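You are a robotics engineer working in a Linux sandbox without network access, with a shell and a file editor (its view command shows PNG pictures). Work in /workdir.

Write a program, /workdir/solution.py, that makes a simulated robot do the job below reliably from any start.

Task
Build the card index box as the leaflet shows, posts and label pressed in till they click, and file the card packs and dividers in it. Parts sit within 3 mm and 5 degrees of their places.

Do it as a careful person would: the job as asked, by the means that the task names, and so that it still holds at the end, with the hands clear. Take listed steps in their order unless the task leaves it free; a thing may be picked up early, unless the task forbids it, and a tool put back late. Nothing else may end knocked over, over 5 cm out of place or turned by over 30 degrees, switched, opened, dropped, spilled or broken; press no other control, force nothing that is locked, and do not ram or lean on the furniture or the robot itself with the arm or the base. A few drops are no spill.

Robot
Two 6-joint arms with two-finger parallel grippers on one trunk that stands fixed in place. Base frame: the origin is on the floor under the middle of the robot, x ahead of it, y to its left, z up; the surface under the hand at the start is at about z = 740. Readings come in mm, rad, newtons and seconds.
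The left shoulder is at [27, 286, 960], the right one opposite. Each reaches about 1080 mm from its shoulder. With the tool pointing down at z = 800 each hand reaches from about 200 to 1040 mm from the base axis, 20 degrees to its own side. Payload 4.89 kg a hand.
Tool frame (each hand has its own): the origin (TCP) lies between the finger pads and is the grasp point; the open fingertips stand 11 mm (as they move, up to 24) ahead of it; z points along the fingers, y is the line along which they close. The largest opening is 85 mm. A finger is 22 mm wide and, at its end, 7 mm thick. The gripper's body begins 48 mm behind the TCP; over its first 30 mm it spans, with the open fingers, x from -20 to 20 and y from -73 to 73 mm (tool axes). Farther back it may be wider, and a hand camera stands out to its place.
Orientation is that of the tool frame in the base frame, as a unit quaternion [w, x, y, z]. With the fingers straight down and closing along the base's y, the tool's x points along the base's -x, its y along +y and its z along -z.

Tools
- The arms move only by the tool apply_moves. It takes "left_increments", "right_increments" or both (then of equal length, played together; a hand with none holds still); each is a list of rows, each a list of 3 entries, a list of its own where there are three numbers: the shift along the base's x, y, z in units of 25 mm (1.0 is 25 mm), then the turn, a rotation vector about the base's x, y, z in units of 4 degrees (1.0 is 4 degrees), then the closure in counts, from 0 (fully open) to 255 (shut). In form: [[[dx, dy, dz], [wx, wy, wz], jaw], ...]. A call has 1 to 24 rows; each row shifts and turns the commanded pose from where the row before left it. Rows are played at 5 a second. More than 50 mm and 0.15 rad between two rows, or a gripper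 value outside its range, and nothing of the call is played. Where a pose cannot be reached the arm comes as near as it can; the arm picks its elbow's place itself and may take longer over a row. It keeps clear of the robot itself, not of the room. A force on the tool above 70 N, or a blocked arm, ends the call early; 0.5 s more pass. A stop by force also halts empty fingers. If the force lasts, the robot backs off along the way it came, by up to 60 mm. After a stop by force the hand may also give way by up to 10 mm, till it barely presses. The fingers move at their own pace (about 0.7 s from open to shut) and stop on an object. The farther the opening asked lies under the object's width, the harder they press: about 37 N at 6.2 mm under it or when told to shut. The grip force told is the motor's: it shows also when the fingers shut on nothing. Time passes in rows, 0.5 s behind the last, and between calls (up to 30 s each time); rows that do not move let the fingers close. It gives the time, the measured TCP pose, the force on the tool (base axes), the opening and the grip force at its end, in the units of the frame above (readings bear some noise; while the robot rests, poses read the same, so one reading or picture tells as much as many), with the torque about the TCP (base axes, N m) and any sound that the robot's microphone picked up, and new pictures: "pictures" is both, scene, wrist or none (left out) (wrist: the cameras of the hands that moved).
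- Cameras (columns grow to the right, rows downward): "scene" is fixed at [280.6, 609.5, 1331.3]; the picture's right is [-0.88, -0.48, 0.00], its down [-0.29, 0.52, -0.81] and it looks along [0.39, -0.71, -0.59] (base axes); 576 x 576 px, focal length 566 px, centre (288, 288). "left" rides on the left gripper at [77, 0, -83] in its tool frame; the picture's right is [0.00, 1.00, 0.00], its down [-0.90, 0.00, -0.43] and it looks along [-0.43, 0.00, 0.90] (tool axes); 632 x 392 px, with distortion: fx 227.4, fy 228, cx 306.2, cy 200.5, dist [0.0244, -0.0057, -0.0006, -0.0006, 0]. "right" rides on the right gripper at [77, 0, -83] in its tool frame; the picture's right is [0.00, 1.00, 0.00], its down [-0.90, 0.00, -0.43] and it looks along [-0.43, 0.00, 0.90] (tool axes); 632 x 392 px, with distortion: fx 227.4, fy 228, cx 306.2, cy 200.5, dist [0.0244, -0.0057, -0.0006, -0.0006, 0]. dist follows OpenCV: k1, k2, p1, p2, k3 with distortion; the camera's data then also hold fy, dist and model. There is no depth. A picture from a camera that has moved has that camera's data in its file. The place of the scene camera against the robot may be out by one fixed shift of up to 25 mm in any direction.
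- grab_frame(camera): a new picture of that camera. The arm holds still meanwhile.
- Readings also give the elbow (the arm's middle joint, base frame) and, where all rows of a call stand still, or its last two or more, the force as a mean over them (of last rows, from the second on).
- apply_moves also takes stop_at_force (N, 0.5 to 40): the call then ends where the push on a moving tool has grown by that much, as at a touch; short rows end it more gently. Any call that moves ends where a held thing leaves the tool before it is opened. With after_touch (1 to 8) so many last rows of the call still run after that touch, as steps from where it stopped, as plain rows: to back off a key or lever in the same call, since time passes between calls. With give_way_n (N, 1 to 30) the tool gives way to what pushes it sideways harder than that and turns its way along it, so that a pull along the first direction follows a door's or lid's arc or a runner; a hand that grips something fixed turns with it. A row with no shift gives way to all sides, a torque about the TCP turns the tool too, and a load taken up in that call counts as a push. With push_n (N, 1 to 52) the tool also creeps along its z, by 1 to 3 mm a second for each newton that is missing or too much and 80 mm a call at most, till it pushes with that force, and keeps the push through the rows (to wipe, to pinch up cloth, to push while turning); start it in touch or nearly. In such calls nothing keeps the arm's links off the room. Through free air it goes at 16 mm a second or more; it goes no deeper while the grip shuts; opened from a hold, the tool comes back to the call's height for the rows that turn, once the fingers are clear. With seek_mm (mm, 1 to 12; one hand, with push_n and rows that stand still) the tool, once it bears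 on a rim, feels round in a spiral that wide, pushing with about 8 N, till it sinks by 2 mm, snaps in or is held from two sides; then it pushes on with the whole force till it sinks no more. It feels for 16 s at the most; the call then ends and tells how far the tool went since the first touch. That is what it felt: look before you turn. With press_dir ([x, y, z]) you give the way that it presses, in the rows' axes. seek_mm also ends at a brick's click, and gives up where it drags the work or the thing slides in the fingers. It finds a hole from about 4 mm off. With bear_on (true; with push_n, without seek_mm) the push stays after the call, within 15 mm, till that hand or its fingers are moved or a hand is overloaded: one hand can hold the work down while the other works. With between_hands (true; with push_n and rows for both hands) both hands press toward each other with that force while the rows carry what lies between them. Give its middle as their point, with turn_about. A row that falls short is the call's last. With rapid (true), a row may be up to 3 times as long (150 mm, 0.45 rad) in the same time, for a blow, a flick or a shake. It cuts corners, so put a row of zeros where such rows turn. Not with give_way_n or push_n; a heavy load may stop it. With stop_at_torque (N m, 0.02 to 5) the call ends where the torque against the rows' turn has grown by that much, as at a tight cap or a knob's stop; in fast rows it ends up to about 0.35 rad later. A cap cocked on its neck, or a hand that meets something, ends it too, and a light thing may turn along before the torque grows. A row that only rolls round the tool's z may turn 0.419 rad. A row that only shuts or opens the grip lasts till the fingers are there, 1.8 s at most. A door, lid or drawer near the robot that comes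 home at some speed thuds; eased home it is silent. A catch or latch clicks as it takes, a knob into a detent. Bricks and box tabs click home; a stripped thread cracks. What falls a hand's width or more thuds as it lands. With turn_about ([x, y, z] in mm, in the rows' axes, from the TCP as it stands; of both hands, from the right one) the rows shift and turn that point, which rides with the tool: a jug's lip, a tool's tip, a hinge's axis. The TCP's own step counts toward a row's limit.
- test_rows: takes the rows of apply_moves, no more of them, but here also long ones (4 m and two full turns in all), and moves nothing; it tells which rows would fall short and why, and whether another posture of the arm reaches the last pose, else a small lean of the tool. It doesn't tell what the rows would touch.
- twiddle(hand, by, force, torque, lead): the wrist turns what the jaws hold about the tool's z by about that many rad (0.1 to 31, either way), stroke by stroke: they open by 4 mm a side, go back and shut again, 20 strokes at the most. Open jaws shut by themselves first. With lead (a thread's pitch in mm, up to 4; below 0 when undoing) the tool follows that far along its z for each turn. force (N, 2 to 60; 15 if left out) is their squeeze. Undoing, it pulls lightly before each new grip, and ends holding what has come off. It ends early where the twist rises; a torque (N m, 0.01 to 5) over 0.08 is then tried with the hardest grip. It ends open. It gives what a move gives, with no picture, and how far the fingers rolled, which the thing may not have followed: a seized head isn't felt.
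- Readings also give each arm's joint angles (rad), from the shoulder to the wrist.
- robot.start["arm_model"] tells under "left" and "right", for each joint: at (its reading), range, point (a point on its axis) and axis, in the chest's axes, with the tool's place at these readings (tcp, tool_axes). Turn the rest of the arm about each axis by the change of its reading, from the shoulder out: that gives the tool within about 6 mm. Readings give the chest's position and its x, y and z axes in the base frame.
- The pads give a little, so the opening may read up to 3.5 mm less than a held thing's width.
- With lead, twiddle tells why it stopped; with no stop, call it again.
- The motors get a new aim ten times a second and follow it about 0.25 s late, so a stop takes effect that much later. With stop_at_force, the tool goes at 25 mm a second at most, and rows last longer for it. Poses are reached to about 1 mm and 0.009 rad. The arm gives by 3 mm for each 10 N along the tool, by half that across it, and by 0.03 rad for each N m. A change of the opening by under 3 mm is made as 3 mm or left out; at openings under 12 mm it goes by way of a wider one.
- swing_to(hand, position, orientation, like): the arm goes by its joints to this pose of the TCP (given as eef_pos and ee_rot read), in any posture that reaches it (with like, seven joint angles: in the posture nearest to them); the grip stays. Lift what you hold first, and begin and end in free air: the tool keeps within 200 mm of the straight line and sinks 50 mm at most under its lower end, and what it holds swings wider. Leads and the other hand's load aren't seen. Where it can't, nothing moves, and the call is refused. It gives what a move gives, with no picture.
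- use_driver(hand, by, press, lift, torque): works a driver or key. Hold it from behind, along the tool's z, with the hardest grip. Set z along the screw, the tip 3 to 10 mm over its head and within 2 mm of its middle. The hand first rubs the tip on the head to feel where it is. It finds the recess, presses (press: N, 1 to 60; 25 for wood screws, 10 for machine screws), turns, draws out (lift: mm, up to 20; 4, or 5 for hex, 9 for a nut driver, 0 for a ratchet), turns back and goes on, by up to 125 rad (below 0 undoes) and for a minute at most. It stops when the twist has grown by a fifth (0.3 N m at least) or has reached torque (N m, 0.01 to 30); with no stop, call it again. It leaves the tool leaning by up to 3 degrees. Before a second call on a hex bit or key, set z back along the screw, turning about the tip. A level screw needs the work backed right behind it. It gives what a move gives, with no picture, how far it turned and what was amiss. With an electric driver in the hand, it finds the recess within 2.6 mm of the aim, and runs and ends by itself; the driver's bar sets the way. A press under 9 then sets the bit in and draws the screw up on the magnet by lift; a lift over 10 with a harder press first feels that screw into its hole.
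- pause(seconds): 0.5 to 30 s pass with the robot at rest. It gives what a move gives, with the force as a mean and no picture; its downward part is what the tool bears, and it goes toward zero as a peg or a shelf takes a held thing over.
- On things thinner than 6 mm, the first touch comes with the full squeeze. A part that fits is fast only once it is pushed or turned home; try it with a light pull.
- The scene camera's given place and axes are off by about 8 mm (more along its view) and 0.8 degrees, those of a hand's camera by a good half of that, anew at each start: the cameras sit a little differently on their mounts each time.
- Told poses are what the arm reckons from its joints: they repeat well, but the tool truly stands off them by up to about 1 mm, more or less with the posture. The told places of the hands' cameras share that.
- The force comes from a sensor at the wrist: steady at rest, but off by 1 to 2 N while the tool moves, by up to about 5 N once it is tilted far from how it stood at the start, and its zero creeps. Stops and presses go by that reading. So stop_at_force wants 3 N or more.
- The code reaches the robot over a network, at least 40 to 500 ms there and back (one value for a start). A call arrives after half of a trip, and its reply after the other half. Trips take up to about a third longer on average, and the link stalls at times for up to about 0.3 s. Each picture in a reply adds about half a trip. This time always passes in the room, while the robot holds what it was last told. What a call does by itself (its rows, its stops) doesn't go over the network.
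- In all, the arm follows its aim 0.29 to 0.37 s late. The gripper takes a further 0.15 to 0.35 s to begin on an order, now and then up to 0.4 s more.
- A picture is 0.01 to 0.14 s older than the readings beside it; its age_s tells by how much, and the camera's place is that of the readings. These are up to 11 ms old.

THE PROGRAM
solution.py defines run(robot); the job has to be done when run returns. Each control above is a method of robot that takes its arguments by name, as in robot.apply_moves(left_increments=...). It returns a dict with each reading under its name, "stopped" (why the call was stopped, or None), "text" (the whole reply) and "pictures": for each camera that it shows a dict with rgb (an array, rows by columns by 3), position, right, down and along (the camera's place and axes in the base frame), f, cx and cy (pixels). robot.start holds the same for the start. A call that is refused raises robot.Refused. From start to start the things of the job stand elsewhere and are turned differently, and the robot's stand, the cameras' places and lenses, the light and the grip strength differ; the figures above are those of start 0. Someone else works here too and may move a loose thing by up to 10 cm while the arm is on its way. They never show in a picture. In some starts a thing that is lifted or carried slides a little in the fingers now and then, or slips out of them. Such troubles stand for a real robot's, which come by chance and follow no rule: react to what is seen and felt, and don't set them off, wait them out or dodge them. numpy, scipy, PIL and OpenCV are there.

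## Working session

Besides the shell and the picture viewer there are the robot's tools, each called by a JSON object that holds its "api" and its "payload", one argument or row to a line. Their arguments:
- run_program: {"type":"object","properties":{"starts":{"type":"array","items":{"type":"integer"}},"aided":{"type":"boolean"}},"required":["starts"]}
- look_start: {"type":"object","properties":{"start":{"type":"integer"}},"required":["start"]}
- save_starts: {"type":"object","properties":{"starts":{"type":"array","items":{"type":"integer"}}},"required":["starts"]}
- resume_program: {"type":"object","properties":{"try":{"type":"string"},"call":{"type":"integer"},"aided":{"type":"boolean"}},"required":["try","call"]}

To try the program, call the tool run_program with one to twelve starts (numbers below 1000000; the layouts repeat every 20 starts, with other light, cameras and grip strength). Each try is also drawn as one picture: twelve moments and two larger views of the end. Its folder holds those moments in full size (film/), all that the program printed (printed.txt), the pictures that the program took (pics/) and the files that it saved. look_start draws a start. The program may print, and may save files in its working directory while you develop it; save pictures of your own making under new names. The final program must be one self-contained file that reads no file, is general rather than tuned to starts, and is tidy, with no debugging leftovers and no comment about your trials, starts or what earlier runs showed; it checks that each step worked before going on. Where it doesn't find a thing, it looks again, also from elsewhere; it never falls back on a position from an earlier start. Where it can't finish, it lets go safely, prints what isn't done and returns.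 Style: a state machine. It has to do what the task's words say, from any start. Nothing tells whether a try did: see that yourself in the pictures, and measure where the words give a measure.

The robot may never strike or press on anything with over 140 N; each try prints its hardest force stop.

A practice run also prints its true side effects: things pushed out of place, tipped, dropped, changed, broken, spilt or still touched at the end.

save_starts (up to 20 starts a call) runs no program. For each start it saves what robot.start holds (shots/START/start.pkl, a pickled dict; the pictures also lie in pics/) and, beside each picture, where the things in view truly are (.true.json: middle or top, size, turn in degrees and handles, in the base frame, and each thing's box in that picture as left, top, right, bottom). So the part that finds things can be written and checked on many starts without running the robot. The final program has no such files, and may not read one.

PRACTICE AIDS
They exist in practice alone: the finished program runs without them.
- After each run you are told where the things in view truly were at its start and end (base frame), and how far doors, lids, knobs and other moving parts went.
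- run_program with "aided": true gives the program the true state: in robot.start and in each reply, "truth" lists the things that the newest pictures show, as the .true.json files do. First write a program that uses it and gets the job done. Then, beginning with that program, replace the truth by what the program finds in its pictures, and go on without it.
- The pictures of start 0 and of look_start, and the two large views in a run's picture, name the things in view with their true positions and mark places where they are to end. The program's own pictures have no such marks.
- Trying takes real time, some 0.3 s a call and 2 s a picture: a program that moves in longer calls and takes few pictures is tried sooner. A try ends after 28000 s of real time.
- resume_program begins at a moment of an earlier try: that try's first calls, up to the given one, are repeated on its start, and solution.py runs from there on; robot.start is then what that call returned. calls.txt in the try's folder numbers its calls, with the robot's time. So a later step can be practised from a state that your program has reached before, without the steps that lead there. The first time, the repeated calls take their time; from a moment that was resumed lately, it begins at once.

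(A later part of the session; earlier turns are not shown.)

```bash
cd /workdir; cat src/c_vision.py src/e_hand.py
```

```text
# --------------------------------------------------------------------------
# Seeing: shapes are fitted to the edges in a hand camera's picture
# --------------------------------------------------------------------------

PROFILE_STEP = 0.5  # pixels between the samples across an edge
SEARCH_CELL = 3.0  # mm between the places tried in a search over the table
FAINTEST_EDGE = 0.02  # change of colour per pixel, as a share of the brightness


def chroma(rgb):
    """Log red and log blue over green: a colour without its brightness."""
    logs = np.log(np.maximum(np.asarray(rgb, np.float32), 0) + 8)
    return logs[..., [0, 2]] - logs[..., [1]]


def has_paint(chromas, paint):
    along = chromas @ paint / length(paint)
    across = chromas @ [-paint[1], paint[0]] / length(paint)
    return (along > 0.4 * length(paint)) & (np.abs(across) < 0.4 * along + 0.02)


class View:
    """A picture, with the camera that took it and the things that may hide others in it."""

    def __init__(self, picture, tool, mount, gap, white, bodies):
        self.rgb = np.asarray(picture["rgb"], np.float32)
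        self.focal = np.array([picture["f"], picture.get("fy", picture["f"])], float)
        self.centre = np.array([picture["cx"], picture["cy"]], float)
        self.distortion = np.array(picture.get("dist", np.zeros(5)), float)
        self.tool, self.camera, self.gap, self.gripper = tool, tool @ mount, gap, gripper_shape(gap).boxes
        self.white, self.bodies = white, bodies
        self.is_mask = False

    @property
    def eye(self):
        return self.camera[:3, 3]

    def mask(self, paint):
        """The same view, bright where it shows this colour and black elsewhere."""
        chromas = chroma(cv2.GaussianBlur(self.rgb, (0, 0), 0.6)) - self.white
        level = np.clip(chromas @ paint / (paint @ paint) / 0.3 - 1.5, 0, 1) * has_paint(chromas, paint)
        view = copy.copy(self)
        view.rgb, view.is_mask = np.repeat(100 * level[..., None], 3, 2).astype(np.float32), True
        return view

    def project(self, points):
        """Pixels of points in the room, and whether they lie in the picture."""
        local = transform(inverse(self.camera), points)
        depth = np.maximum(local[..., 2], 1.0)
        x, y = np.clip(local[..., 0] / depth, -2, 2), np.clip(local[..., 1] / depth, -2, 2)
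        k1, k2, p1, p2, k3 = self.distortion
        r2 = x * x + y * y
        radial = 1 + r2 * (k1 + r2 * (k2 + r2 * k3))
        pixels = np.stack([x * radial + 2 * p1 * x * y + p2 * (r2 + 2 * x * x),
                           y * radial + p1 * (r2 + 2 * y * y) + 2 * p2 * x * y], -1) * self.focal + self.centre
        limit = np.array(self.rgb.shape[1::-1]) - 5
        return pixels, (local[..., 2] > 20) & np.all((pixels > 4) & (pixels < limit), -1)

    def pixel_rate(self, points, normals):
        """Pixels that each point moves along its normal for a millimetre along the room's axes."""
        pixels = self.project(points)[0]
        return np.stack([((self.project(points + 0.1 * axis)[0] - pixels) * normals).sum(1) * 10
                         for axis in np.eye(3)], 1)

    def rays(self, pixels):
        """Unit vectors in the room along which these pixels look."""
        level = cv2.undistortPoints(((pixels - self.centre) / self.focal).reshape(-1, 1, 2), np.eye(3), self.distortion)
        return unit(np.c_[level[:, 0], np.ones(len(level))] @ self.camera[:3, :3].T)

    def free_share(self, points, pose, boxes, margin):
        """How much of the line of sight to each point is free of the boxes: 1 if all of it."""
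        eye = transform(inverse(pose), self.eye)
        rays = transform(inverse(pose), points) - eye
        rays[np.abs(rays) < 1e-9] = 1e-9
        share = np.ones(len(points))
        for low, high in boxes:
            a, b = (low - margin - eye) / rays, (high + margin - eye) / rays
            enter, leave = np.minimum(a, b).max(1), np.maximum(a, b).min(1)
            share = np.where((enter < leave) & (leave > 0), np.minimum(share, enter), share)
        return share

    def sight(self, points, owner=None, own=True):
        """The same for all that is known to stand in the room."""
        shares = [self.free_share(points, body.pose, body.shape.boxes, -0.1 if body is owner else 0.6)
                  for body in self.bodies if body.known and (own or body is not owner)]
        return np.min([self.free_share(points, self.tool, self.gripper, 1.0), *shares], axis=0)

    def hidden(self, points, owner=None, own=True):
        return self.sight(points, owner, own) < 1

    def colours(self, pixels):
        pixels = pixels.astype(np.float32)
        return cv2.remap(self.rgb, pixels[..., 0], pixels[..., 1], cv2.INTER_CUBIC, borderMode=cv2.BORDER_REPLICATE)

    def paint_share(self, body, points=None):
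        """The share of a body's visible area, or of some points on it, that has its colour."""
        points = transform(body.pose, body.shape.inner if points is None else points)
        pixels, inside = self.project(points)
        inside &= ~self.hidden(points, body, own=False)
        if inside.sum() < 8:
            return 0.0
        return has_paint(chroma(self.colours(pixels[None, inside])[0]) - self.white, body.paint).mean()


class Edges:
    """The colour changes across the visible edges of some bodies, within `reach` pixels."""

    def __init__(self, view, bodies, reach):
        self.view = view
        columns = zip(*(self.visible(body) for body in bodies))
        self.points, tangents, dark, self.expected = (np.concatenate(column) for column in columns)
        pixels = view.project(self.points)[0]
        along = view.project(self.points + 0.2 * tangents)[0] - pixels
        along /= np.maximum(np.linalg.norm(along, axis=1, keepdims=True), 1e-9)
        self.normals = np.c_[-along[:, 1], along[:, 0]]
        self.rate = view.pixel_rate(self.points, self.normals)
        self.offsets = np.arange(-reach - 2, reach + 2.01, PROFILE_STEP)
        self.strength = np.zeros((len(pixels), len(self.offsets)))
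        if len(pixels):
            across = pixels[:, None] + self.normals[:, None] * self.offsets[:, None]
            profile = sum(view.colours(across + step * along[:, None]) for step in (-1, 0, 1)) / 3
            slope = gaussian_filter1d(profile, 1.2, axis=1, order=1, mode="nearest") / PROFILE_STEP
            grey = slope @ [0.3, 0.55, 0.15]
            self.strength = np.sqrt(grey ** 2 + 0.25 * ((slope - grey[..., None]) ** 2).sum(2))
            self.strength[grey * (self.rate * dark).sum(1)[:, None] > 0] = 0
            self.strength /= profile.mean((1, 2))[:, None] + 25

    def visible(self, body):
        shape, pose = body.shape, body.pose
        to_eye = transform(inverse(pose), self.view.eye) - shape.points
        to_eye /= np.linalg.norm(to_eye, axis=1, keepdims=True)
        front1, front2 = (shape.face1 * to_eye).sum(1) > 0, (shape.face2 * to_eye).sum(1) > 0
        outline, flat = front1 != front2, np.all(shape.face1 == shape.face2, 1)
        points = transform(pose, shape.points)
        keep = (front1 | front2) & self.view.project(points)[1] & (np.abs((shape.tangents * to_eye).sum(1)) < 0.985)
        keep[keep] = ~self.view.hidden(points[keep], body)
        dark = shape.dark * (outline | flat)[:, None]
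        if self.view.is_mask:
            keep, dark = keep & outline, shape.face1 + shape.face2
        return (points[keep], shape.tangents[keep] @ pose[:3, :3].T, dark[keep] @ pose[:3, :3].T,
                (outline | shape.marked)[keep])

    def jacobian(self, frame):
        """Pixels that each sample moves for a shift along and a turn about the frame's axes."""
        arms = self.points - frame[:3, 3]
        return np.c_[self.rate @ frame[:3, :3], np.cross(arms, self.rate) @ frame[:3, :3]]

    def peaks(self, reach):
        """For each sample, the offset and the strength of the most likely edge near it."""
        before, here, after = self.strength[:, :-2], self.strength[:, 1:-1], self.strength[:, 2:]
        offsets = self.offsets[1:-1]
        is_peak = (here > before) & (here >= after) & (here > FAINTEST_EDGE) & (np.abs(offsets) <= reach)
        merit = is_peak * np.sqrt(here) * np.exp(-(offsets / reach) ** 2)
        best = np.arange(len(here)), merit.argmax(1)
        bend = np.minimum(before[best] - 2 * here[best] + after[best], -1e-9)
        offset = offsets[best[1]] + PROFILE_STEP * np.clip((before[best] - after[best]) / (2 * bend), -0.5, 0.5)
        return offset, here[best] * is_peak[best]


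def count_edges(views, bodies):
    """How many edge samples the pictures show in place, and how many they should show."""
    found = expected = 0
    for view in views:
        edges = Edges(view, bodies, 1.5)
        offset, strength = edges.peaks(1.5)
        found += np.sum((strength > 0) & (np.abs(offset) < 0.8) & edges.expected)
        expected += edges.expected.sum()
    return found, expected


def support(views, bodies):
    """The share of the expected edge samples that the pictures show in place."""
    found, expected = count_edges(views, bodies)
    return found / (expected + 5)


def scan(view, bodies, moved, spread, centre=np.eye(4)):
    """Moves a body to where the edges agree best, among poses spread about its own."""
    spread = np.asarray(spread, float)
    frame = moved.pose @ centre
    probe = Edges(view, bodies, 0)
    if len(probe.points) < 10:
        return
    reach = min(np.percentile(np.abs(probe.jacobian(frame)) @ spread, 90), 40)
    edges = Edges(view, bodies, math.ceil(reach))
    jacobian = edges.jacobian(frame)[edges.expected]
    merit = edges.strength[edges.expected]
    merit = merit / (merit + 4 * FAINTEST_EDGE)
    cloud = qmc.Sobol(6, seed=0).random(2048) * 2 - 1
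    best = np.zeros(6)
    for scale in (1.0, 0.25):
        blurred = maximum_filter1d(merit, 1 + 2 * round(reach * scale / 8), axis=1)
        steps = np.vstack([best, best + cloud * spread * scale])
        columns = np.rint((steps @ jacobian.T - edges.offsets[0]) / PROFILE_STEP).astype(int)
        scores = blurred[np.arange(len(merit)), np.clip(columns, 0, len(edges.offsets) - 1)].sum(1)
        best = steps[scores.argmax()]
    moved.local = moved.local @ centre @ from_vector(best) @ inverse(centre)


def fit(views, bodies, moved, sigma, spread=None, centre=np.eye(4)):
    """Fits the pose of one body to some pictures, by the edges of all the given bodies.

    `sigma` tells how far the pose may leave what it was, `spread` how far it is first
    searched for; both are in the body's frame, moved to `centre`.  Gives the support."""
    prior = moved.local @ centre
    stiffness = 1 / np.asarray(sigma, float) ** 2
    if spread is not None:
        scan(views[0], bodies, moved, spread, centre)
    for reach in (3.0, 2.0, 1.5, 1.5):
        sets = [Edges(view, bodies, reach) for view in views]
        columns = zip(*((*edges.peaks(reach), edges.expected, edges.jacobian(moved.pose @ centre)) for edges in sets))
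        offset, strength, expected, jacobian = (np.concatenate(column) for column in columns)
        if len(offset) < 10:
            return 0.0
        trust = np.where(expected, 1.0, 0.3) * strength / (strength + 2 * FAINTEST_EDGE)
        drift = to_vector(inverse(prior) @ moved.local @ centre)
        step = np.zeros(6)
        for _ in range(4):
            weight = trust / (1 + ((offset - jacobian @ step) / (0.25 * reach)) ** 2) / 0.6 ** 2
            normal = jacobian.T @ (jacobian * weight[:, None]) + np.diag(stiffness)
            step = np.linalg.solve(normal, jacobian.T @ (weight * offset) - stiffness * drift)
        moved.local = moved.local @ centre @ from_vector(step) @ inverse(centre)
    return support(views, bodies)


def finger_offset(view):
    """How far the middle between the open fingers is seen beside the tool's axis."""
    view = copy.copy(view)
    view.gripper, view.bodies = [], []
    pads = Body("pads", pads_shape(view.gap), local=view.tool)
    fit([view], [pads], pads, (0.5, 2, 1, 1e-4, 1e-4, 1e-4), (0, 1.5, 0, 0, 0, 0))
    return (inverse(view.tool) @ pads.pose)[1, 3]


def search_grid(view):
    """Level points under the camera, SEARCH_CELL apart."""
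    origin = view.eye[:2] + view.camera[:2, 2] * 150
    rows, columns = np.mgrid[-150:150, -150:150] * SEARCH_CELL
    return np.stack([origin[0] + columns, origin[1] + rows, np.zeros(rows.shape)], -1)


def best_poses(grid, scores_by_yaw, count):
    """The level poses with the highest scores, a little apart from each other."""
    best, best_yaw = np.full(grid.shape[:2], -np.inf), np.zeros(grid.shape[:2])
    for yaw, score in scores_by_yaw:
        best_yaw[score > best] = yaw
        best = np.maximum(best, score)
    poses = []
    for _ in range(count):
        row, column = np.unravel_index(best.argmax(), best.shape)
        poses.append(shift(*grid[row, column]) @ turn(z=best_yaw[row, column]))
        best[max(row - 5, 0):row + 6, max(column - 5, 0):column + 6] = -np.inf
    return poses


def outline_matches(view, body, count):
    """Level moves of a body, from the origin, that put its top's outline on edges of its colour."""
    grid = search_grid(view)
    points = grid + transform(body.pose, [0, 0, body.shape.size[2]])
    pixels, inside = view.project(points)
    inside &= view.free_share(points.reshape(-1, 3), view.tool, view.gripper, 4.0).reshape(inside.shape) == 1
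    feature = chroma(view.colours(pixels)) @ body.paint / length(body.paint)
    feature -= 0.7 * np.log(np.maximum(view.colours(pixels).mean(2), 0) + 8)
    slope = np.stack(np.gradient(cv2.GaussianBlur(feature, (0, 0), 1.0))[::-1], -1)
    slope *= (inside / (np.linalg.norm(slope, axis=2) + 0.05))[..., None]
    slope = cv2.GaussianBlur(slope.astype(np.float32), (0, 0), 1.0)

    half = body.shape.size[:2] / 2
    radius = math.ceil(length(half) / SEARCH_CELL) + 3
    y, x = np.mgrid[-radius:radius + 1, -radius:radius + 1] * SEARCH_CELL

    def score(yaw):
        u, v = x * math.cos(yaw) + y * math.sin(yaw), y * math.cos(yaw) - x * math.sin(yaw)
        mask = np.clip(0.5 - np.maximum(np.abs(u) - half[0], np.abs(v) - half[1]) / SEARCH_CELL, 0, 1)
        template = np.stack(np.gradient(mask)[::-1], -1).astype(np.float32)
        return np.pad(cv2.matchTemplate(slope, template, cv2.TM_CCORR), radius)

    return best_poses(grid, ((yaw, score(yaw)) for yaw in np.arange(0, 180, 3) * DEG), count)


def paint_matches(view, bodies, count):
    """Level moves of some bodies, from the origin, that put most of them on their own colours."""
    grid, border = search_grid(view), 80
    chromas = chroma(cv2.GaussianBlur(view.rgb, (0, 0), 0.7)) - view.white
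    samples = []
    for body in bodies:
        mask = cv2.GaussianBlur(has_paint(chromas, body.paint).astype(np.float32), (0, 0), 1.5)
        for point in transform(body.pose, body.shape.inner[:64 // 2 ** (len(bodies) // 3)]):
            pixels, inside = view.project(grid + [0, 0, point[2]])
            layer = cv2.remap(mask, pixels.astype(np.float32), None, cv2.INTER_LINEAR) * inside
            samples.append((point, np.pad(layer, border)))

    def score(yaw):
        total, spin = np.zeros(grid.shape[:2], np.float32), turn(z=yaw)
        for point, layer in samples:
            column, row = np.rint(transform(spin, point)[:2] / SEARCH_CELL).astype(int) + border
            total += layer[row:row + len(total), column:column + len(total)]
        return total

    return best_poses(grid, ((yaw, score(yaw)) for yaw in np.arange(0, 360, 3) * DEG), count)


def solve_mount(samples, mount, table):
    """Hand-eye calibration from pairs of (tool pose, pose of the base in the camera).

    Gives the camera's pose in the tool, the base's pose and the largest misfit in mm."""
    first = samples[-1][0] @ mount @ samples[-1][1]
    base = levelled(first, table)

    def misfits(x):
        cameras = (base @ from_vector(x[6:]) @ inverse(seen) for _, seen in samples)
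        tools = (camera @ inverse(mount @ from_vector(x[:6])) for camera in cameras)
        return np.array([to_vector(inverse(told) @ tool) for (told, _), tool in zip(samples, tools)])

    def residuals(x):
        return np.r_[(misfits(x) / np.repeat([0.25, 0.0015], 3)).ravel(),
                     x / np.r_[6, 6, 6, 0.015, 0.015, 0.015, 50, 50, 1.0, 0.003, 0.003, 1]]

    x = least_squares(residuals, np.zeros(12), x_scale=np.tile(np.repeat([1, 0.005], 3), 2)).x
    worst = np.linalg.norm(misfits(x)[:, :3], axis=1).max()
    return mount @ from_vector(x[:6]), base @ from_vector(x[6:]), worst


# --------------------------------------------------------------------------
# The hands
# --------------------------------------------------------------------------

FAST, CAREFUL, GENTLE = 40.0, 12.0, 0.7  # mm for each row
ROW_TURN = 0.12  # rad for each row
SIDE_STIFFNESS = 6.7  # N for each mm that the arm gives across the tool
JAW_GAPS, JAW_COUNTS = (0, 2.8, 8.4, 18.5, 28.3, 45.1, 65.2, 85.1), (255, 245, 230, 200, 170, 120, 60, 0)
WIDEST = 85.0
FULL_SQUEEZE = 8.0  # mm under a thing's width

ARM_AXIS = (60.0, 420.0, 960.0)  # where the left arm swivels, at the height of its shoulder
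WRIST_BEHIND, WRIST_ASIDE, WRIST_LINK, ARM_REACH = 242.0, 134.0, 100.0, 810.0
ROLL_LIMIT = 170 * DEG

TRAVEL_HEIGHT = 975.0  # of the TCP: whatever it holds clears all things on the table
PARKING = (600.0, 420.0, 1120.0)
CLEAR_SIGHT = 12 * DEG  # the camera's free line of sight, from the tool's z toward the fingers


class Trouble(Exception):
    """The job cannot go on."""


class Slipped(Exception):
    """The part has left the fingers."""


def camera_pose(picture):
    pose = shift(*picture["position"])
    pose[:3, :3] = Rotation.from_matrix(np.c_[picture["right"], picture["down"], picture["along"]]).as_matrix()
    return pose


def narrowest(width):
    """The least opening that the fingers read while they hold a thing of this width."""
    return max(width - 3.5, width / 2)


class Hand:
    """One arm with its gripper and its camera."""

    def __init__(self, robot, side, kit):
        self.robot, self.side, self.kit = robot, side, kit
        self.sign = 1 if side == "left" else -1
        self.clicked = False
        self.holding = 0.0  # the width of what the fingers hold
        self.take(robot.start)
        self.aim, self.jaw = self.pose, 0
        self.told_mount = self.mount = inverse(self.pose) @ camera_pose(robot.start["pictures"][side])
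        self.white = np.zeros(2)

    def take(self, reply):
        w, x, y, z = reply[f"{self.side}_ee_rot"]
        self.pose = shift(*reply[f"{self.side}_eef_pos"])
        self.pose[:3, :3] = Rotation.from_quat([x, y, z, w]).as_matrix()
        self.force = np.array(reply.get(f"{self.side}_mean force", reply[f"{self.side}_wrist_force"]), float)
        self.gap, self.squeeze = reply[f"{self.side}_finger_gap"], reply[f"{self.side}_gripper_force"]
        self.reply = reply
        self.clicked |= "snap" in reply.get("heard", "")

    # ---- what the arm can reach

    def wrist(self, pose):
        """Where the wrist is from the arm's axis, and the level direction in which the arm stretches."""
        wrist = transform(pose, [0, 0, -WRIST_BEHIND]) - np.multiply(ARM_AXIS, [1, self.sign, 1])
        swivel = self.sign * math.asin(min(WRIST_ASIDE / length(wrist[:2]), 1))
        return wrist, unit(turn(z=swivel)[:3, :2] @ wrist[:2])

    def overreach(self, pose):
        """How far a tool pose has to move toward the arm's axis to be within reach."""
        wrist, outward = self.wrist(pose)
        link = WRIST_LINK * unit([-pose[2, 2], pose[:3, 2] @ outward])
        farthest = math.hypot(math.sqrt(max(ARM_REACH ** 2 - (wrist[2] - link[1]) ** 2, 0)) + link[0], WRIST_ASIDE)
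        return unit([*wrist[:2], 0]) * min(farthest - length(wrist[:2]), 0)

    def roll(self, pose):
        """The angle of the last joint."""
        unrolled = np.cross(np.cross(EZ, self.wrist(pose)[1]), pose[:3, 2])
        return math.atan2(-unrolled @ pose[:3, 1], unrolled @ pose[:3, 0])

    def reaches(self, pose):
        return abs(self.roll(pose)) < ROLL_LIMIT and not self.overreach(pose).any()

    # ---- moving

    def rows_to(self, target, speed):
        """Rows from the aim to the target: in a straight line, as far as that is within reach."""
        start, rows = self.aim, []
        step = target[:3, 3] - start[:3, 3]
        spin = Rotation.from_matrix(target[:3, :3] @ start[:3, :3].T).as_rotvec()
        count = max(1, math.ceil(length(step) / speed), math.ceil(length(spin) / ROW_TURN))
        for share in np.arange(1, count + 1) / count:
            pose = turn(*spin * share) @ start
            pose[:3, 3] = start[:3, 3] + step * share
            pose[:3, 3] += self.overreach(pose)
            stride = pose[:3, 3] - self.aim[:3, 3]
            parts = max(1, math.ceil(length(stride) / 48))
            rows += [[(stride / parts / 25).tolist(), (spin / count / parts / (4 * DEG)).tolist(), self.jaw]] * parts
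            self.aim = pose
        return rows

    def still(self, count):
        return [[[0, 0, 0], [0, 0, 0], self.jaw]] * count

    def play(self, rows, **options):
        """Plays rows, and tells whether they ran to their end."""
        for first in range(0, len(rows), 24):
            self.take(self.robot.apply_moves(**{f"{self.side}_increments": rows[first:first + 24]}, **options))
            stopped = self.reply["stopped"] or "out of reach" * ("out of reach" in self.reply["text"])
            if stopped or "push_n" in options:
                self.aim = self.pose
            if self.holding and (self.gap < narrowest(self.holding) or "left the tool" in stopped):
                self.holding = 0.0
                raise Slipped
            if stopped:
                return False
        return True

    def move(self, *targets, speed=FAST, **options):
        return self.play([row for target in targets for row in self.rows_to(target, speed)], **options)

    def home_in(self, target, speed):
        """Moves to the target, and makes up for what the arm falls short of it."""
        self.move(target, speed=speed)
        for _ in range(3):
            error = target[:3, 3] - self.pose[:3, 3]
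            if np.all(np.abs(error @ target[:3, :3]) < (1.2, 0.5, 0.7)):
                break
            self.move(shift(*error) @ self.aim, speed=speed)

    def travel(self, target, height=TRAVEL_HEIGHT):
        """Up, across and down, with the last joint turning the way that is free."""
        start, end = (shift(z=max(height - pose[2, 3], 0)) @ pose for pose in (self.aim, target))
        middle = shift(*(start[:3, 3] + end[:3, 3]) / 2) @ DOWN
        middle = middle @ turn(z=(self.roll(start) + self.roll(end)) / 2 - self.roll(middle))
        step = to_vector(inverse(self.aim) @ target)
        way = [start, middle, end] if height and (length(step[:2]) > 20 or length(step[3:]) > 0.2) else []
        if not self.move(*way, target):
            raise Trouble(f"the {self.side} arm was stopped on its way")

    def load(self):
        """The weight on the hand, at rest."""
        self.play(self.still(3))
        return -self.force[2]

    def park(self):
        self.travel(shift(PARKING[0], PARKING[1] * self.sign, PARKING[2]) @ DOWN)

    # ---- gripping

    def set_opening(self, gap):
        self.jaw = int(round(np.interp(gap, JAW_GAPS, JAW_COUNTS)))

    def open_to(self, gap):
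        self.holding = 0.0
        self.set_opening(gap)
        self.play(self.still(4))

    def close_on(self, width):
        """Closes the fingers with their full force, and tells whether they hold something of this width."""
        self.open_to(max(width - FULL_SQUEEZE, 0))
        if narrowest(width) < self.gap < width + 1.5:
            self.holding = self.gap
        return bool(self.holding)

    def let_go(self):
        """Opens the fingers a little if they press on anything, and draws them back."""
        if self.holding or self.squeeze > 1:
            self.open_to(self.gap + 12)
        self.move(self.aim @ shift(z=-50), speed=CAREFUL)

    # ---- looking

    def facing(self, point, distance, tool):
        """The tool pose, turned like `tool`, from which the camera has a free sight of a point."""
        sight = self.mount[:3, 3] + distance * np.array([-math.sin(CLEAR_SIGHT), 0, math.cos(CLEAR_SIGHT)])
        return shift(*(point - transform(tool, sight))) @ tool

    def look(self):
        self.play(self.still(1), pictures="wrist")
        picture = self.reply["pictures"][self.side]
        self.aim = self.pose = camera_pose(picture) @ inverse(self.told_mount)
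        return View(picture, self.pose, self.mount, self.gap, self.white, self.kit.bodies)
```

```bash
cd /workdir; cat src/f_finding.py src/g_locating.py
```

```text
# --------------------------------------------------------------------------
# Finding the things that stand on the table
# --------------------------------------------------------------------------

SURVEY_PLACES = ((650, 0), (740, 0), (560, 0), (650, 130), (650, -130))
SURVEY_DISTANCE = 400.0
CALIBRATION_VIEWS = ((0, 0), (85, 18), (85, -12), (0, 18), (-85, -12), (-85, 18))  # yaw and tilt, degrees

# How far a pose may be off: shifts along and turns about the thing's x, y and z
ON_TABLE = (20, 20, 0.05, 0.0002, 0.0002, 0.2)
ANYHOW = (10, 10, 10, 0.2, 0.2, 0.2)
UNCALIBRATED = (20, 20, 10, 0.03, 0.03, 0.2)
CLOSE = (2, 2, 1, 0, 0, 0.015)
NEAR = (8, 8, 3, 0, 0, 0.05)
WIDE = (14, 14, 8, 0, 0, 0.06)
HELD_ASKEW = (5, 4, 5, 0.04, 0.06, 0.04)
IN_HAND = (0.4, 0.05, 0.02, 0.0005, 0.002, 0.0005)


def track(view, kit, holder):
    """Fits a thing that stands on the table to a new picture, and tells whether it is there."""
    before, results = holder.local, []
    bodies = [holder] + [part for part in kit.on(holder) if part.kind.sway < 0.04]
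    for spread, handicap in ((CLOSE, 0.0), (NEAR, 0.05)):
        holder.local = levelled(before, TABLE)
        results.append((fit([view], bodies, holder, ON_TABLE, spread) - handicap, holder.local))
    edges, best = max(results, key=lambda result: result[0])
    found = edges > (0.55 if holder is kit.base else 0.45)
    holder.local = best if found else before
    return found


def search_view(view, kit, holder):
    """Searches a whole picture for a thing that stands on the table, with all that it holds."""
    bodies = [holder] + kit.on(holder)
    painted = [body for body in bodies if body.paint is not None]
    if not painted:
        return False
    before, holder.local = holder.local, shift(z=TABLE)
    if holder is kit.base:
        moves = [move @ turn(z=quarter * 90 * DEG) for move in outline_matches(view, holder, 2)
                 for quarter in range(4)]
    else:
        moves = paint_matches(view, [body for body in painted if length(body.paint) > 0.3], 3)
    results = []
    for move in moves:
        holder.local = move @ shift(z=TABLE)
        edges = fit([view], bodies, holder, (20, 20, 5, 0.01, 0.01, 0.2), WIDE)
        results.append((edges + np.mean([view.paint_share(body) for body in painted]), edges, holder.local))
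    score, edges, best = max(results, key=lambda result: result[0])
    found = edges > (0.75 if holder is kit.base else 0.5) and score > 1.1
    holder.local = levelled(best, TABLE) if found else before
    return found


def search(hand, holder):
    """Looks over the table from one place after another, and gives the view that shows the thing, if any."""
    across = 0 if holder is hand.kit.base else 220 * hand.sign
    if not hand.holding:
        hand.set_opening(WIDEST)
    for x, y in SURVEY_PLACES:
        hand.travel(hand.facing([x, across + y, TABLE], SURVEY_DISTANCE, turn(y=CLEAR_SIGHT) @ DOWN))
        view = hand.look()
        if not hand.white.any():
            hand.white = view.white = np.median(chroma(view.rgb[:len(view.rgb) // 2]), axis=(0, 1))
        if search_view(view, hand.kit, holder):
            return view
    return None


def note_loose_packs(view, kit):
    """Finds the packs that stand on the table instead of in their rack."""
    for pack in kit.on(kit.card_rack):
        if pack.kind is PACK and view.paint_share(pack) < 0.25:
            pack.parent = None
            if not search_view(view, kit, pack):
                pack.parent = pack.rack


def calibrate_camera(hand):
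    """Measures how the camera sits on the hand, by looking at the base from several sides."""
    base, samples, views = hand.kit.base, [], []
    for yaw, tilt in CALIBRATION_VIEWS:
        target = hand.facing(transform(base.pose, [0, 0, BASE_TOP]), 190, turn(z=yaw * DEG) @ turn(y=tilt * DEG) @ DOWN)
        if samples:
            hand.move(target)
        else:
            hand.travel(target)
        view = hand.look()
        base.local = levelled(base.pose, TABLE)
        if fit([view], [base], base, UNCALIBRATED, WIDE) < 0.7:
            return False
        samples.append((view.tool, inverse(view.camera) @ base.pose))
        hand.mount, base.local, misfit = solve_mount(samples, hand.told_mount, TABLE)
        if misfit > 0.8:
            return False
        views.append(view)
    for view in views:
        view.camera = view.tool @ hand.mount
    hand.mount = shift(y=-np.median([finger_offset(view) for view in views])) @ hand.mount
    return True


def stands_in_place(view, part):
    """Fits a part that stands in a slot, and tells whether it is there."""
    sway, play = part.kind.sway, part.kind.slack[0] / 2
    edges = fit([view], [part], part, (play, 1, 0.02, sway, 0.0002, 0.01), (play, 2, 0, 1.2 * sway, 0, 0.01))
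    return edges > 0.6 or (edges > 0.4 and part.kind is not PANEL and view.paint_share(part) > 0.6)


def find_in_hand(views, part, hand):
    """Fits a part that may have slid or turned between the pads, and tells whether it is there."""
    before, results = part.local, []
    pinch = inverse(before) @ shift(z=fingertip_reach(hand.gap) - 5)
    for x, z, pitch in product((0, -8, 8), (0, 8), (0, -7, 7, -14, 14)):
        part.local = before @ pinch @ shift(x, 0, z) @ turn(y=pitch * DEG) @ inverse(pinch)
        results.append((fit(views, [part], part, ANYHOW, HELD_ASKEW, pinch), part.local))
    edges, best = max(results, key=lambda result: result[0])
    part.local = best if edges > 0.6 else before
    return edges > 0.6


def lean_of(view, divider):
    """How far a divider leans back in its slit, by the outline of its colour."""
    mask, rim, results = view.mask(divider.paint), shift(z=divider.kind.entry), []
    for lean in np.arange(-7, 7.1, 0.25) * DEG:
        divider.local = divider.seat @ rim @ shift(y=SLIT_PLAY * np.sign(lean)) @ turn(x=-lean) @ inverse(rim)
        results.append((support([view, mask], [divider]), lean, divider.local))
    _, lean, divider.local = max(results, key=lambda result: result[0])
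    return lean


def is_filed(view, divider):
    """Whether a divider stands in its slit.  Between two packs, only its top edge shows."""
    lean_of(view, divider)
    top = divider.shape.points[divider.shape.points[:, 2] >= TAB_FOOT]
    return view.paint_share(divider, top * [1, 0, 1]) > 0.6


# --------------------------------------------------------------------------
# Locating a part that has fallen, however it lies
# --------------------------------------------------------------------------

DIRECTIONS = 12  # into which the edges in a picture are sorted
HEIGHTS = TABLE + np.arange(0, 150, 2.0)  # at which an edge of a fallen part may be
FAR = 1000.0
EVEN = 0.6  # speaks neither for nor against a part: where the picture is burnt out, or on a label's card
SIGHTS = ((0, 0), (22, 0), (10, 24), (10, -24))  # tilts of the camera, ahead and aside, in degrees
AROUND_A_FALL = ((0, 0), (-120, 0), (100, 0), (0, 160), (0, -160), (-220, 120), (-220, -120))
FLIPS = (np.eye(4), turn(x=math.pi), turn(y=math.pi), turn(z=math.pi))


class Clues:
    """What a picture shows of a lost part: its colour, and edges that no known thing explains."""

    def __init__(self, view, part):
        self.view = view
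        rgb = cv2.GaussianBlur(view.rgb, (0, 0), 0.8)
        chromas, brightness = chroma(rgb) - view.white, rgb.mean(2)
        pale = (np.linalg.norm(chromas, axis=2) < 0.3) & (brightness > 0.55 * np.median(brightness))
        painted = pale if part.kind is PANEL else has_paint(chromas, part.paint)
        unsure = (rgb.max(2) > 240) | (pale & maximum_filter(painted, 31) & (part.kind is LABEL))
        self.painted = np.maximum(painted, EVEN * unsure)
        rows, columns = np.mgrid[:rgb.shape[0]:2, :rgb.shape[1]:2] + 0.5
        ends = view.eye + FAR * view.rays(np.c_[columns.ravel(), rows.ravel()])
        self.depth = FAR * view.sight(ends).reshape(rows.shape)

        down, right = np.gradient(rgb, axis=(0, 1)) / (brightness[..., None] + 25)
        doubled = ((right + 1j * down) ** 2).mean(2)
        strength = np.abs(doubled) / (np.abs(doubled) + (1.5 * FAINTEST_EDGE) ** 2)
        angles = np.arange(DIRECTIONS) * math.pi / DIRECTIONS
        self.edges = np.array([strength * np.cos(np.angle(doubled) / 2 - angle) ** 24 for angle in angles])
        known = Edges(view, [body for body in view.bodies if body.known], 0)
        explained = np.zeros(self.edges.shape, bool)
        explained[(self.direction(known.normals), *self.cells(view.project(known.points)[0]))] = True
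        self.edges *= ~maximum_filter(explained, (3, 5, 5), mode="wrap")

    @staticmethod
    def direction(normals):
        return np.rint(np.arctan2(normals[..., 1], normals[..., 0]) * DIRECTIONS / math.pi).astype(int) % DIRECTIONS

    def cells(self, pixels):
        return tuple(np.clip(np.rint(pixels[..., 1 - axis]).astype(int), 0, self.painted.shape[axis] - 1)
                     for axis in (0, 1))

    def in_sight(self, points):
        pixels, inside = self.view.project(points)
        rows, columns = self.cells(pixels)
        free = np.linalg.norm(points - self.view.eye, axis=-1) < self.depth[rows // 2, columns // 2] + 3
        return pixels, inside & free

    def edge_score(self, starts, ends):
        """For lines in the room: their length in pixels that lies on edges, less that which does not."""
        shares = (np.arange(6)[:, None] + 0.5) / 6
        pixels, seen = self.in_sight(starts[..., None, :] + (ends - starts)[..., None, :] * shares)
        along = pixels[..., -1:, :] - pixels[..., :1, :]
        found = self.edges[(self.direction(along[..., ::-1] * [-1, 1]), *self.cells(pixels))]
        return ((found - 0.25) * seen * np.linalg.norm(along, axis=-1)).sum(-1) / 5

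    def paint_score(self, points):
        pixels, seen = self.in_sight(points)
        return ((self.painted[self.cells(pixels)] - EVEN) * seen).mean(-1)

    def segments(self):
        """The longest straight, unexplained edges that have the part's colour on one side."""
        pictures = (16 * np.sqrt(self.view.rgb.mean(2)), cv2.GaussianBlur(self.painted * 100.0, (0, 0), 1.0))
        found = (cv2.createLineSegmentDetector().detect(picture.astype(np.uint8))[0] for picture in pictures)
        results = []
        for a, b in (line.reshape(2, 2) for lines in found if lines is not None for line in lines):
            pixels, normal = np.linspace(a, b, 12), unit((b - a)[::-1] * [-1, 1])
            painted = max(self.painted[self.cells(pixels + side * normal)].mean() for side in (-2, 2))
            fresh = self.edges[(self.direction(normal), *self.cells(pixels))].mean()
            if length(b - a) > 12 and painted > 0.5 and fresh > 0.3:
                results.append((length(b - a) * fresh, np.array([a, b], float)))
        return [ends for _, ends in sorted(results, key=lambda result: -result[0])[:20]]


def lines_in_room(clues, longest):
    """Gives each segment of each picture the heights at which the other pictures show it, too."""
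    results = []
    for own in clues:
        for segment in own.segments():
            first, second = (own.view.eye + np.outer((HEIGHTS - own.view.eye[2]) / min(ray[2], -0.1), ray)
                             for ray in own.view.rays(segment))
            i, j = np.nonzero(np.linalg.norm(first[:, None] - second, axis=2) < longest + 3)
            if len(i):
                scores = sum(other.edge_score(first[i], second[j]) for other in clues if other is not own)
                results.append((scores.max(), first[i[scores.argmax()]], second[j[scores.argmax()]]))
    return [(a, b) for _, a, b in sorted(results, key=lambda result: -result[0])[:24]]


def boxes_along(a, b, size):
    """The frames of all boxes of this size that have a corner at a, and an edge that runs through b."""
    along = unit(b - a)
    across = unit(np.cross(along, [0.36, 0.48, 0.8]))
    rolls = Rotation.from_rotvec(np.outer(np.arange(0, 360, 4) * DEG, along)).as_matrix()
    frames = rolls @ np.c_[along, across, np.cross(along, across)]
    for axis in np.flatnonzero(size > length(b - a) - 4):
        for side in (-1, 1):
            poses = np.tile(np.eye(4), (len(frames), 1, 1))
            poses[:, :3, :3] = np.roll(frames, axis, axis=2)
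            poses[:, :3, 3] = a + poses[:, :3, :3] @ (np.roll([1, 1, side], axis) * size / 2)
            yield from poses


def box_scores(clues, poses, size):
    """How well boxes of this size, with their middles at these poses, agree with the pictures."""
    def placed(points):
        return np.einsum("nij,mj->nmi", poses[:, :3, :3], points) + poses[:, None, :3, 3]

    faces = np.array([np.roll([0, a, b], axis) for axis in range(3) for a in (-1, 1) for b in (-1, 1)])
    starts, ends = (placed((faces + end * (faces == 0)) * size / 2) for end in (-1, 1))
    inner = placed((qmc.Sobol(3, seed=0).random(16) - 0.5) * size * 0.8)
    scores = 0.0
    for each in clues:
        eye = np.einsum("nij,ni->nj", poses[:, :3, :3], each.view.eye - poses[:, :3, 3])
        fronts = (eye[:, None] * faces > size / 2).sum(2)
        edges = each.edge_score(starts, ends)
        scores += (edges * (fronts == 1) + 0.3 * np.maximum(edges, 0) * (fronts == 2)).sum(1)
        scores += size.sum() * each.paint_score(inner)
    return scores


def is_possible(part, kit):
    """Whether the part, as it is thought to lie, leaves the table and the other parts their room."""
    points = transform(part.pose, part.shape.inner)
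    shares = [np.mean(other.shape.distance(transform(inverse(other.pose), points)) < 3) for other in kit.others(part)]
    return max(shares, default=0) < 0.5 and points[:, 2].min() > TABLE - 2


def refinements(views, part, pose):
    """Fits the part, starting from a box at this pose: each way round, and also lying level."""
    middle = shift(*part.shape.middle)
    for flip in FLIPS[:{DIVIDER: 4, LABEL: 2}.get(part.kind, 1)]:
        part.local = pose @ flip @ inverse(middle)
        edges = fit(views, [part], part, ANYHOW, centre=middle)
        axis = np.abs(part.pose[2, :3]).argmax()
        tilt = np.cross(part.pose[2, :3], np.eye(3)[axis] * np.sign(part.pose[2, axis]))
        if axis == 2 or length(tilt) > 3.5 * DEG:
            yield edges, 1.0
        if length(tilt) < 14 * DEG:
            part.local = part.pose @ middle @ turn(*-tilt) @ inverse(middle)
            sigma = np.r_[ANYHOW[:3], np.where(np.arange(3) == axis, ANYHOW[3], 1e-4)]
            yield fit(views, [part], part, sigma, centre=middle), 1.1


def likely_boxes(clues, size):
    """The poses, a little apart from each other, at which a box of this size agrees best with the pictures."""
    poses = np.array([pose for line in lines_in_room(clues, size.max()) for a, b in (line, line[::-1])
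                      for pose in boxes_along(a, b, size)]).reshape(-1, 4, 4)
    scores = box_scores(clues, poses, size)
    for _ in range(min(14, len(poses))):
        pose = poses[scores.argmax()]
        scores[np.linalg.norm(poses[:, :3, 3] - pose[:3, 3], axis=1) < 4] = -np.inf
        yield pose


def locate_in(views, kit, part):
    """Searches some pictures for a part in any pose, and tells whether it was found."""
    part.parent, part.local = None, None
    clues, size, middle = [Clues(view, part) for view in views], part.shape.core, shift(*part.shape.middle)
    usual = [holder.pose @ place @ turn(x=lean * DEG) for lean in range(-12, 13, 3)
             for holder, place in ((part.rack, part.slot), (kit.base, part.seat))] + [part.last_seen]
    results = [(0.0, None)]
    for pose in (*likely_boxes(clues, size), *(pose @ middle for pose in usual)):
        for edges, likelihood in refinements(views, part, pose):
            paint = np.mean([each.paint_score(transform(part.pose, part.shape.inner)) for each in clues])
            if edges > 0.55 and paint > -0.05 and is_possible(part, kit):
                found, expected = count_edges(views, [part])
                score = box_scores(clues, (part.pose @ middle)[None], size)[0]
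                results.append((likelihood * (score + (2 * found - expected) * part.shape.spacing), part.local))
    part.local = max(results, key=lambda result: result[0])[1]
    return part.known


def line_contrast(views, part, height):
    """How strongly the part's faces are lined at this height."""
    contrasts = [0.0]
    for view in views:
        side = np.sign(transform(inverse(part.pose), view.eye)[1])
        z, x = np.meshgrid(height + np.arange(-2.5, 2.6), np.linspace(-0.42, 0.42, 48) * part.shape.size[0])
        points = transform(part.pose, np.c_[x.ravel(), np.full(x.size, side * part.shape.size[1] / 2), z.ravel()])
        pixels, inside = view.project(points)
        seen = (inside & ~view.hidden(points, part, own=False)).reshape(8, -1).all(1)
        strips = np.log(np.maximum(view.colours(pixels[None]).mean(2), 0) + 8).reshape(8, 6, -1).mean(1)
        contrasts += np.abs(np.diff(strips[seen], 2)).mean(1).tolist()
    return np.median(contrasts)


def is_upside_down(views, part):
    """Whether a part whose ends look alike has its top where its foot is thought to be."""
    height, line, up = part.shape.size[2], part.shape.line, part.pose[:3, 2]
    if abs(up[2]) > 0.7:
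        return up[2] < 0
    if line:
        return line_contrast(views, part, height - line) > line_contrast(views, part, line)
    if abs(up @ part.last_seen[:3, 2]) > 0.7:
        return up @ part.last_seen[:3, 2] < 0
    return up[:2] @ (transform(part.pose, part.shape.middle) - part.last_seen[:3, 3])[:2] < 0


def set_right_way_round(views, part):
    """Of the poses in which the part looks alike, takes the one that is most likely its own."""
    middle = shift(*part.shape.middle)
    if part.kind not in (DIVIDER, LABEL) and is_upside_down(views, part):
        part.local = part.pose @ middle @ turn(x=math.pi) @ inverse(middle)
    if not (part.kind is DIVIDER and part.grip_x) and np.trace((inverse(part.last_seen) @ part.pose)[:2, :2]) < 0:
        part.local = part.pose @ turn(z=math.pi)


def sits_at(part, pose, height):
    """Whether a part stands the right way round at this pose, and less than this much above it."""
    off = inverse(pose) @ part.pose
    along = off[0, 0] if part.kind is DIVIDER and part.grip_x else abs(off[0, 0])
    return (part.kind is POST or along > 0.99) and off[2, 2] > 0.99 and length(off[:2, 3]) < 2.5 and off[2, 3] < height


def survey(hand, place):
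    """Pictures of a place on the table from several sides, to which the racks and the base are fitted."""
    kit, views = hand.kit, []
    point = np.r_[min(place[0], kit.back - 40), place[1], TABLE + 20]
    hand.set_opening(WIDEST)
    for ahead, aside in SIGHTS:
        target = hand.facing(point, 290, turn(aside * DEG, -ahead * DEG) @ turn(y=CLEAR_SIGHT) @ DOWN)
        hand.travel(target, 0 if views else TRAVEL_HEIGHT)
        views.append(hand.look())
    for holder in kit.holders:
        if not track(views[1], kit, holder):
            search_view(views[1], kit, holder)
    return views


def look_for(hand, part):
    """Searches for a part round where it was last seen, and tells whether it was found."""
    for place in part.last_seen[:2, 3] + AROUND_A_FALL:
        for _ in range(2):
            views = survey(hand, place)
            if not locate_in(views, hand.kit, part):
                break
            middle = transform(part.pose, part.shape.middle)[:2]
            if length(middle - place) < 80:
                set_right_way_round(views, part)
                return True
            place = middle
    return False
```

```bash
cd /workdir; cat src/h_planning.py; cat dev/inj.py; cat dev/flow.py; cat dev/sub.py; cat dev/m.py
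```

```text
# --------------------------------------------------------------------------
# Planning how to take a fallen part, and how to pass it to the other hand
# --------------------------------------------------------------------------

STEEPEST = 50 * DEG  # tilt of a tool that reaches for a fallen part
LEAFLET_BEHIND, LEAFLET_LEAN = 172.0, 25 * DEG  # it stands this far behind the middle of the racks
DRAG_GAP = 16.0  # between the fingertips that slide a part
MEETING = (440.0, 0.0, 900.0)  # over bare table, where the hands pass a part on


@dataclass
class Grip:
    """A way to hold a part."""
    tool: np.ndarray  # in the part's frame
    width: float
    opening: float
    depth: float  # how far the fingertips reach past the part's near side
    cost: float = 0.0
    fit_for_use: bool = False  # the part can be put in as it is held


def hand_boxes(width, opening):
    """The room that a hand needs to come along its z with this opening, and to shut on this width."""
    tip, half = fingertip_reach(width), opening / 2
    boxes = [((-22, -half / 2 - 54, -300), (22, half / 2 + 54, tip - 62)),
             ((-48, -48, -300), (48, 48, -85)), ((40, -28, -300), (105, 28, -65))]
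    for side in (-1, 1):
        for x, out, back, front in ((12, 8, 15, 0), (12, 15, 40, 15), (20, 33, 62, 36)):
            low, high = sorted((side * (width / 2 + 0.5), side * (half + out)))
            boxes.append(((-x, low, tip - back), (x, high, tip - front)))
    return np.array(boxes, float)


def clearance(tools, boxes, obstacles):
    """For each tool pose, how far its boxes stay from the obstacles, which are (pose, box)."""
    centres, halves = boxes.mean(1), (boxes[:, 1] - boxes[:, 0]) / 2
    result = np.full(len(tools), np.inf)
    for pose, (low, high) in obstacles:
        axes = pose[:3, :3].T @ tools[:, :3, :3]
        middle = np.einsum("nij,ni->nj", tools[:, :3, :3], transform(pose, (low + high) / 2) - tools[:, :3, 3])
        crossed = np.cross(np.eye(3)[:, None], axes[:, None]).reshape(-1, 9, 3) + 1e-6
        lines = unit(np.concatenate([np.broadcast_to(np.eye(3), axes.shape), axes, crossed], 1))
        apart = np.abs(lines @ (middle[:, None] - centres).transpose(0, 2, 1)) - np.abs(lines) @ halves.T
        apart -= (np.abs(lines @ axes.transpose(0, 2, 1)) @ (high - low) / 2)[..., None]
        result = np.minimum(result, apart.max(1).min(1))
    return result


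def floors(kit):
    """The table, the racks and the base, a little lower than they are: fingertips may touch them."""
    table = np.eye(4), np.array([(0, -FAR, 0), (2 * FAR, FAR, TABLE - 1.5)])
    return [table] + [(shift(z=-1.5) @ holder.pose, holder.shape.boxes[0]) for holder in kit.holders]


def things(kit, part):
    """The leaflet and the other parts."""
    leaflet = shift(kit.back, 0, TABLE) @ turn(y=LEAFLET_LEAN), np.array([(0, -300, 0), (50, 300, 310)])
    return [leaflet] + [(other.pose, box) for other in kit.others(part) for box in other.shape.boxes]


def grips_across(part, axis, opening):
    """Ways to hold a part with the fingers closing along one of its axes."""
    size, closing = part.shape.core, np.eye(3)[axis]
    for way in (sign * np.eye(3)[other] for other in range(3) if other != axis for sign in (-1, 1)):
        aside = np.cross(closing, way)
        span, extent = abs(size @ aside) / 2, abs(size @ way)
        offsets = np.linspace(-1, 1, 2 * int(span / 7) + 1) * max(span - 7, 0)
        for offset, depth, tilt, roll in product(offsets, (1, 4, 9, 15), (0, 20, -20, 40, -40), (0, math.pi)):
            tool = shift(*part.shape.middle + aside * offset + way * (depth - extent / 2))
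            tool[:3, :3] = np.c_[aside, closing, way]
            tool = tool @ turn(y=tilt * DEG) @ turn(z=roll) @ shift(z=-fingertip_reach(size[axis]))
            pinch = min(depth, extent) * min(span, 11)
            cost = 1.0 + 2 / math.sqrt(pinch) + abs(offset) / 150 + (tilt / 80) ** 2 + 0.5 * (depth > extent + 3)
            yield Grip(tool, size[axis], opening, depth, cost + 1.0 * (part.kind is DIVIDER and axis != 1))


def ways_to_hold(part):
    """Lists of grips, each with one width and opening."""
    for axis, play in product(np.flatnonzero(part.shape.core < WIDEST - 4), (12, 6)):
        width = part.shape.core[axis]
        grips = list(grips_across(part, axis, min(width + play, WIDEST)))
        if axis == 1:
            grips += [Grip(tool, width, width + play, part.kind.depth, fit_for_use=True) for tool in part.grips()]
        yield grips


def meeting(giver, taker, part, grip):
    """Where the giver shows a part to the taker: the giver's pose, and the taker's in the part's frame.

    If the giver's grip is fit for use, the taker only looks at the part's face."""
    width, middle = part.shape.size[1], shift(*part.shape.middle)
    takers = part.grips()
    if grip.fit_for_use:
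        takers = [middle @ turn(x=angle) @ turn(z=roll) @ DOWN for angle in (90 * DEG, -90 * DEG) for roll in (0, math.pi)]
    else:
        held = [(grip.tool, box) for box in hand_boxes(grip.width, grip.opening)]
        gaps = clearance(np.array(takers), hand_boxes(width, width + 14), held)
        takers = [tool for tool, gap in zip(takers, gaps) if gap > 3 and -0.8 < tool[:3, 2] @ grip.tool[:3, 2] < 0.4]
    options, seat = [], giver.kit.base.pose @ part.seat
    for tool, yaw in product(takers, np.arange(-45, 46, 15) * DEG):
        up, across = unit(-tool[:3, 2] - grip.tool[:3, 2]), unit(tool[:3, 2] - grip.tool[:3, 2]) * giver.sign
        pose = shift(*MEETING) @ turn(z=yaw)
        pose[:3, :3] = pose[:3, :3] @ [np.cross(across, up), across, up]
        pose = pose @ inverse(middle)
        last = (giver, seat @ grip.tool) if grip.fit_for_use else (taker, seat @ tool)
        stations = ((giver, pose @ grip.tool), (taker, pose @ tool), last)
        if all(hand.reaches(at) for hand, at in stations):
            strain = sum(max(abs(hand.roll(at)), 135 * DEG) for hand, at in stations)
            options.append((strain + 0.3 * abs(yaw), pose @ grip.tool, tool))
    return min(options, key=lambda option: option[0])[1:] if options else None


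def plan_grip(hand, taker, part, failed):
    """The best grip at a part as it lies, not much like those that have failed; None if there is none."""
    ranked = []
    for grips in ways_to_hold(part):
        grips = [grip for grip in grips if (part.pose @ grip.tool)[2, 2] < -math.cos(STEEPEST)]
        if not grips:
            continue
        tools, boxes = part.pose @ np.array([grip.tool for grip in grips]), hand_boxes(grips[0].width, grips[0].opening)
        own = clearance(tools, boxes, [(part.pose, box) for box in part.shape.boxes])
        below, beside = clearance(tools, boxes, floors(hand.kit)), clearance(tools, boxes, things(hand.kit, part))
        costs = 1.5 * (1 + tools[:, 2, 2]) + np.maximum(3 - below, 0) / 10 + np.maximum(1 - beside / 6, 0) ** 2
        costs += 3 / (grips[0].opening - grips[0].width)
        for tool in failed:
            costs += (np.linalg.norm(tools[:, :3, 3] - tool[:3, 3], axis=1) < 12) * (tools[:, :3, 2] @ tool[:3, 2] > 0.96)
        ranked += [(grip.cost + cost, grip) for grip, cost, gap in zip(grips, costs, np.min([own, below, beside], 0)) if gap > 0]
    grips = [grip for _, grip in sorted(ranked, key=lambda entry: entry[0]) if hand.reaches(part.pose @ grip.tool)]
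    return next((grip for grip in grips if meeting(hand, taker, part, grip)), grips[0] if grips else None)


def plan_drag(hand, part):
    """Where to press on a part, and the step by which to slide it to more room; None if there is none."""
    shape, up = part.shape, np.abs(part.pose[2, :3]).argmax()
    face = np.eye(3)[up] * np.sign(part.pose[2, up]) / 2
    spots = [np.roll([0, a, b], up) for a, b in ((0, 0), (0.25, 0), (-0.25, 0), (0, 0.25), (0, -0.25))]
    points = transform(part.pose, shape.middle + (face + spots) * shape.core) + EZ * fingertip_reach(DRAG_GAP)
    tools = [shift(*point) @ turn(z=yaw * DEG) @ DOWN for point in points for yaw in (0, 45, -45, 90, -90)]
    holders, others, options = floors(hand.kit)[1:], things(hand.kit, part), []
    for angle in np.arange(0, 360, 15) * DEG:
        steps = np.array([shift(far * math.cos(angle), far * math.sin(angle)) for far in range(0, 161, 10)])
        below, beside = (clearance(steps @ part.pose, np.array(shape.boxes), each) for each in (holders, others))
        graze = np.minimum.accumulate(np.min([gaps - min(gaps[0], 0) for gaps in (below, beside)], 0).clip(max=0))
        gains = np.minimum(beside, 50) + np.minimum(below, 20) + 2 * graze - np.arange(len(steps))
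        paths = (steps @ np.array(tools)[:, None]).reshape(-1, 4, 4)
        clear = clearance(paths, hand_boxes(DRAG_GAP, DRAG_GAP), holders + others).reshape(len(tools), -1) > 1
        for number, index in zip(*np.nonzero(np.logical_and.accumulate(clear & (graze > -9), axis=1))):
            options.append((gains[index] - gains[0] - 0.2 * number, tools[number], steps[index]))
    for gain, tool, step in sorted(options, key=lambda option: -option[0]):
        if gain > 0 and hand.reaches(tool) and hand.reaches(step @ tool):
            return tool, step
    return None




# injected drops
_carry0 = Job.carry
def _carry(job):
    part, h = job.part, job.hand
    if part.name in _DROPPED or not any(w in part.name for w in DROP): return _carry0(job)
    _DROPPED.append(part.name)
    rng = np.random.default_rng(int(job.robot.start['right_eef_pos'][0] * 10) + int(job.robot.start['pictures']['left']['f'] * 100) + job.kit.parts.index(part))
    target = job.tool_for(job.clear_height() - job.seat_pose()[2, 3])
    start = shift(z=target[2, 3] - h.aim[2, 3]) @ h.aim
    share = float(np.clip(rng.uniform(*SHARE), 0, 1))
    mid = start @ from_vector(to_vector(inverse(start) @ target) * share)
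    mid[:3, 3] = start[:3, 3] + (target[:3, 3] - start[:3, 3]) * share
    h.move(start, mid)
    h.open_to(part.shape.size[1] + 8)
    _p('    dropped share %.2f' % share)
    raise Slipped
Job.carry = _carry
SHARE = (-0.1, 1.0)
_next0 = Job.next_step
def _next(job):
    for p in job.kit.parts:
        if any(w in p.name for w in SKIP): p.done = True
    return _next0(job)
Job.next_step = _next
SKIP = ()
import sys,glob,re
C={'CHECK':'K','CALIBRATE':'c','FINISH':'end','FEEL':'f','GAUGE':'g','SETTLE':'s','STRAIGHTEN':'u','FIND':'F','GRASP':'G','CARRY':'C','ALIGN':'A','INSERT':'I','RELEASE':'R','PRESS':'P','SEAT':'S','LOST':' !','LOCATE':'L','PICK_UP':'p','SHOW':'w','HAND_OVER':'h','DRAG':'d','LAY_DOWN':'y'}
for d in sorted(glob.glob('/workdir/runs/%s_start*'%sys.argv[1]),key=lambda d:int(d.split('start')[1])):
    out=[];cur=[];name=''
    for l in open(d+'/trace.txt'):
        if l[0]==' ' or not l.strip(): continue
        w=l.split()[:-1] if '@' in l else l.split()
        if w[0]=='NEXT_STEP':
            if cur and ''.join(cur) not in ('FGCgAISRK','FGCgAISRPK','FGCgAISsRK','c'): out.append(name+':'+''.join(cur).replace('FGCgAISRK','.'))
            cur=[]; continue
        name=' '.join(w[1:]); cur.append(C.get(w[0],'('+w[0].lower()+')'))
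    out.append(''.join(cur))
    print(d.split('_start')[1],' | '.join(out),'||',open(d+'/printed.txt').read().strip().replace('\n',' '))
def sub(f,a,b,n=1):
    f='/workdir/src/'+[x for x in __import__('os').listdir('/workdir/src') if x.startswith(f)][0]
    s=open(f).read(); assert s.count(a)==n,(f,a,s.count(a)); open(f,'w').write(s.replace(a,b))
def between(f,a,b,new):
    f='/workdir/src/'+[x for x in __import__('os').listdir('/workdir/src') if x.startswith(f)][0]
    s=open(f).read(); assert s.count(a)==1,(a,s.count(a)); i=s.index(a); j=s.index(b,i+1); open(f,'w').write(s[:i]+new+s[j:])
_RESUME=('031_start13', 507); _CAP=1500; _REPS=6
_CASES=[(6,1,0.8,0.25,3),(6,-1,0.8,0.25,3),(6,1,0.8,0.5,0),(6,-1,0.8,0.5,0)]
```

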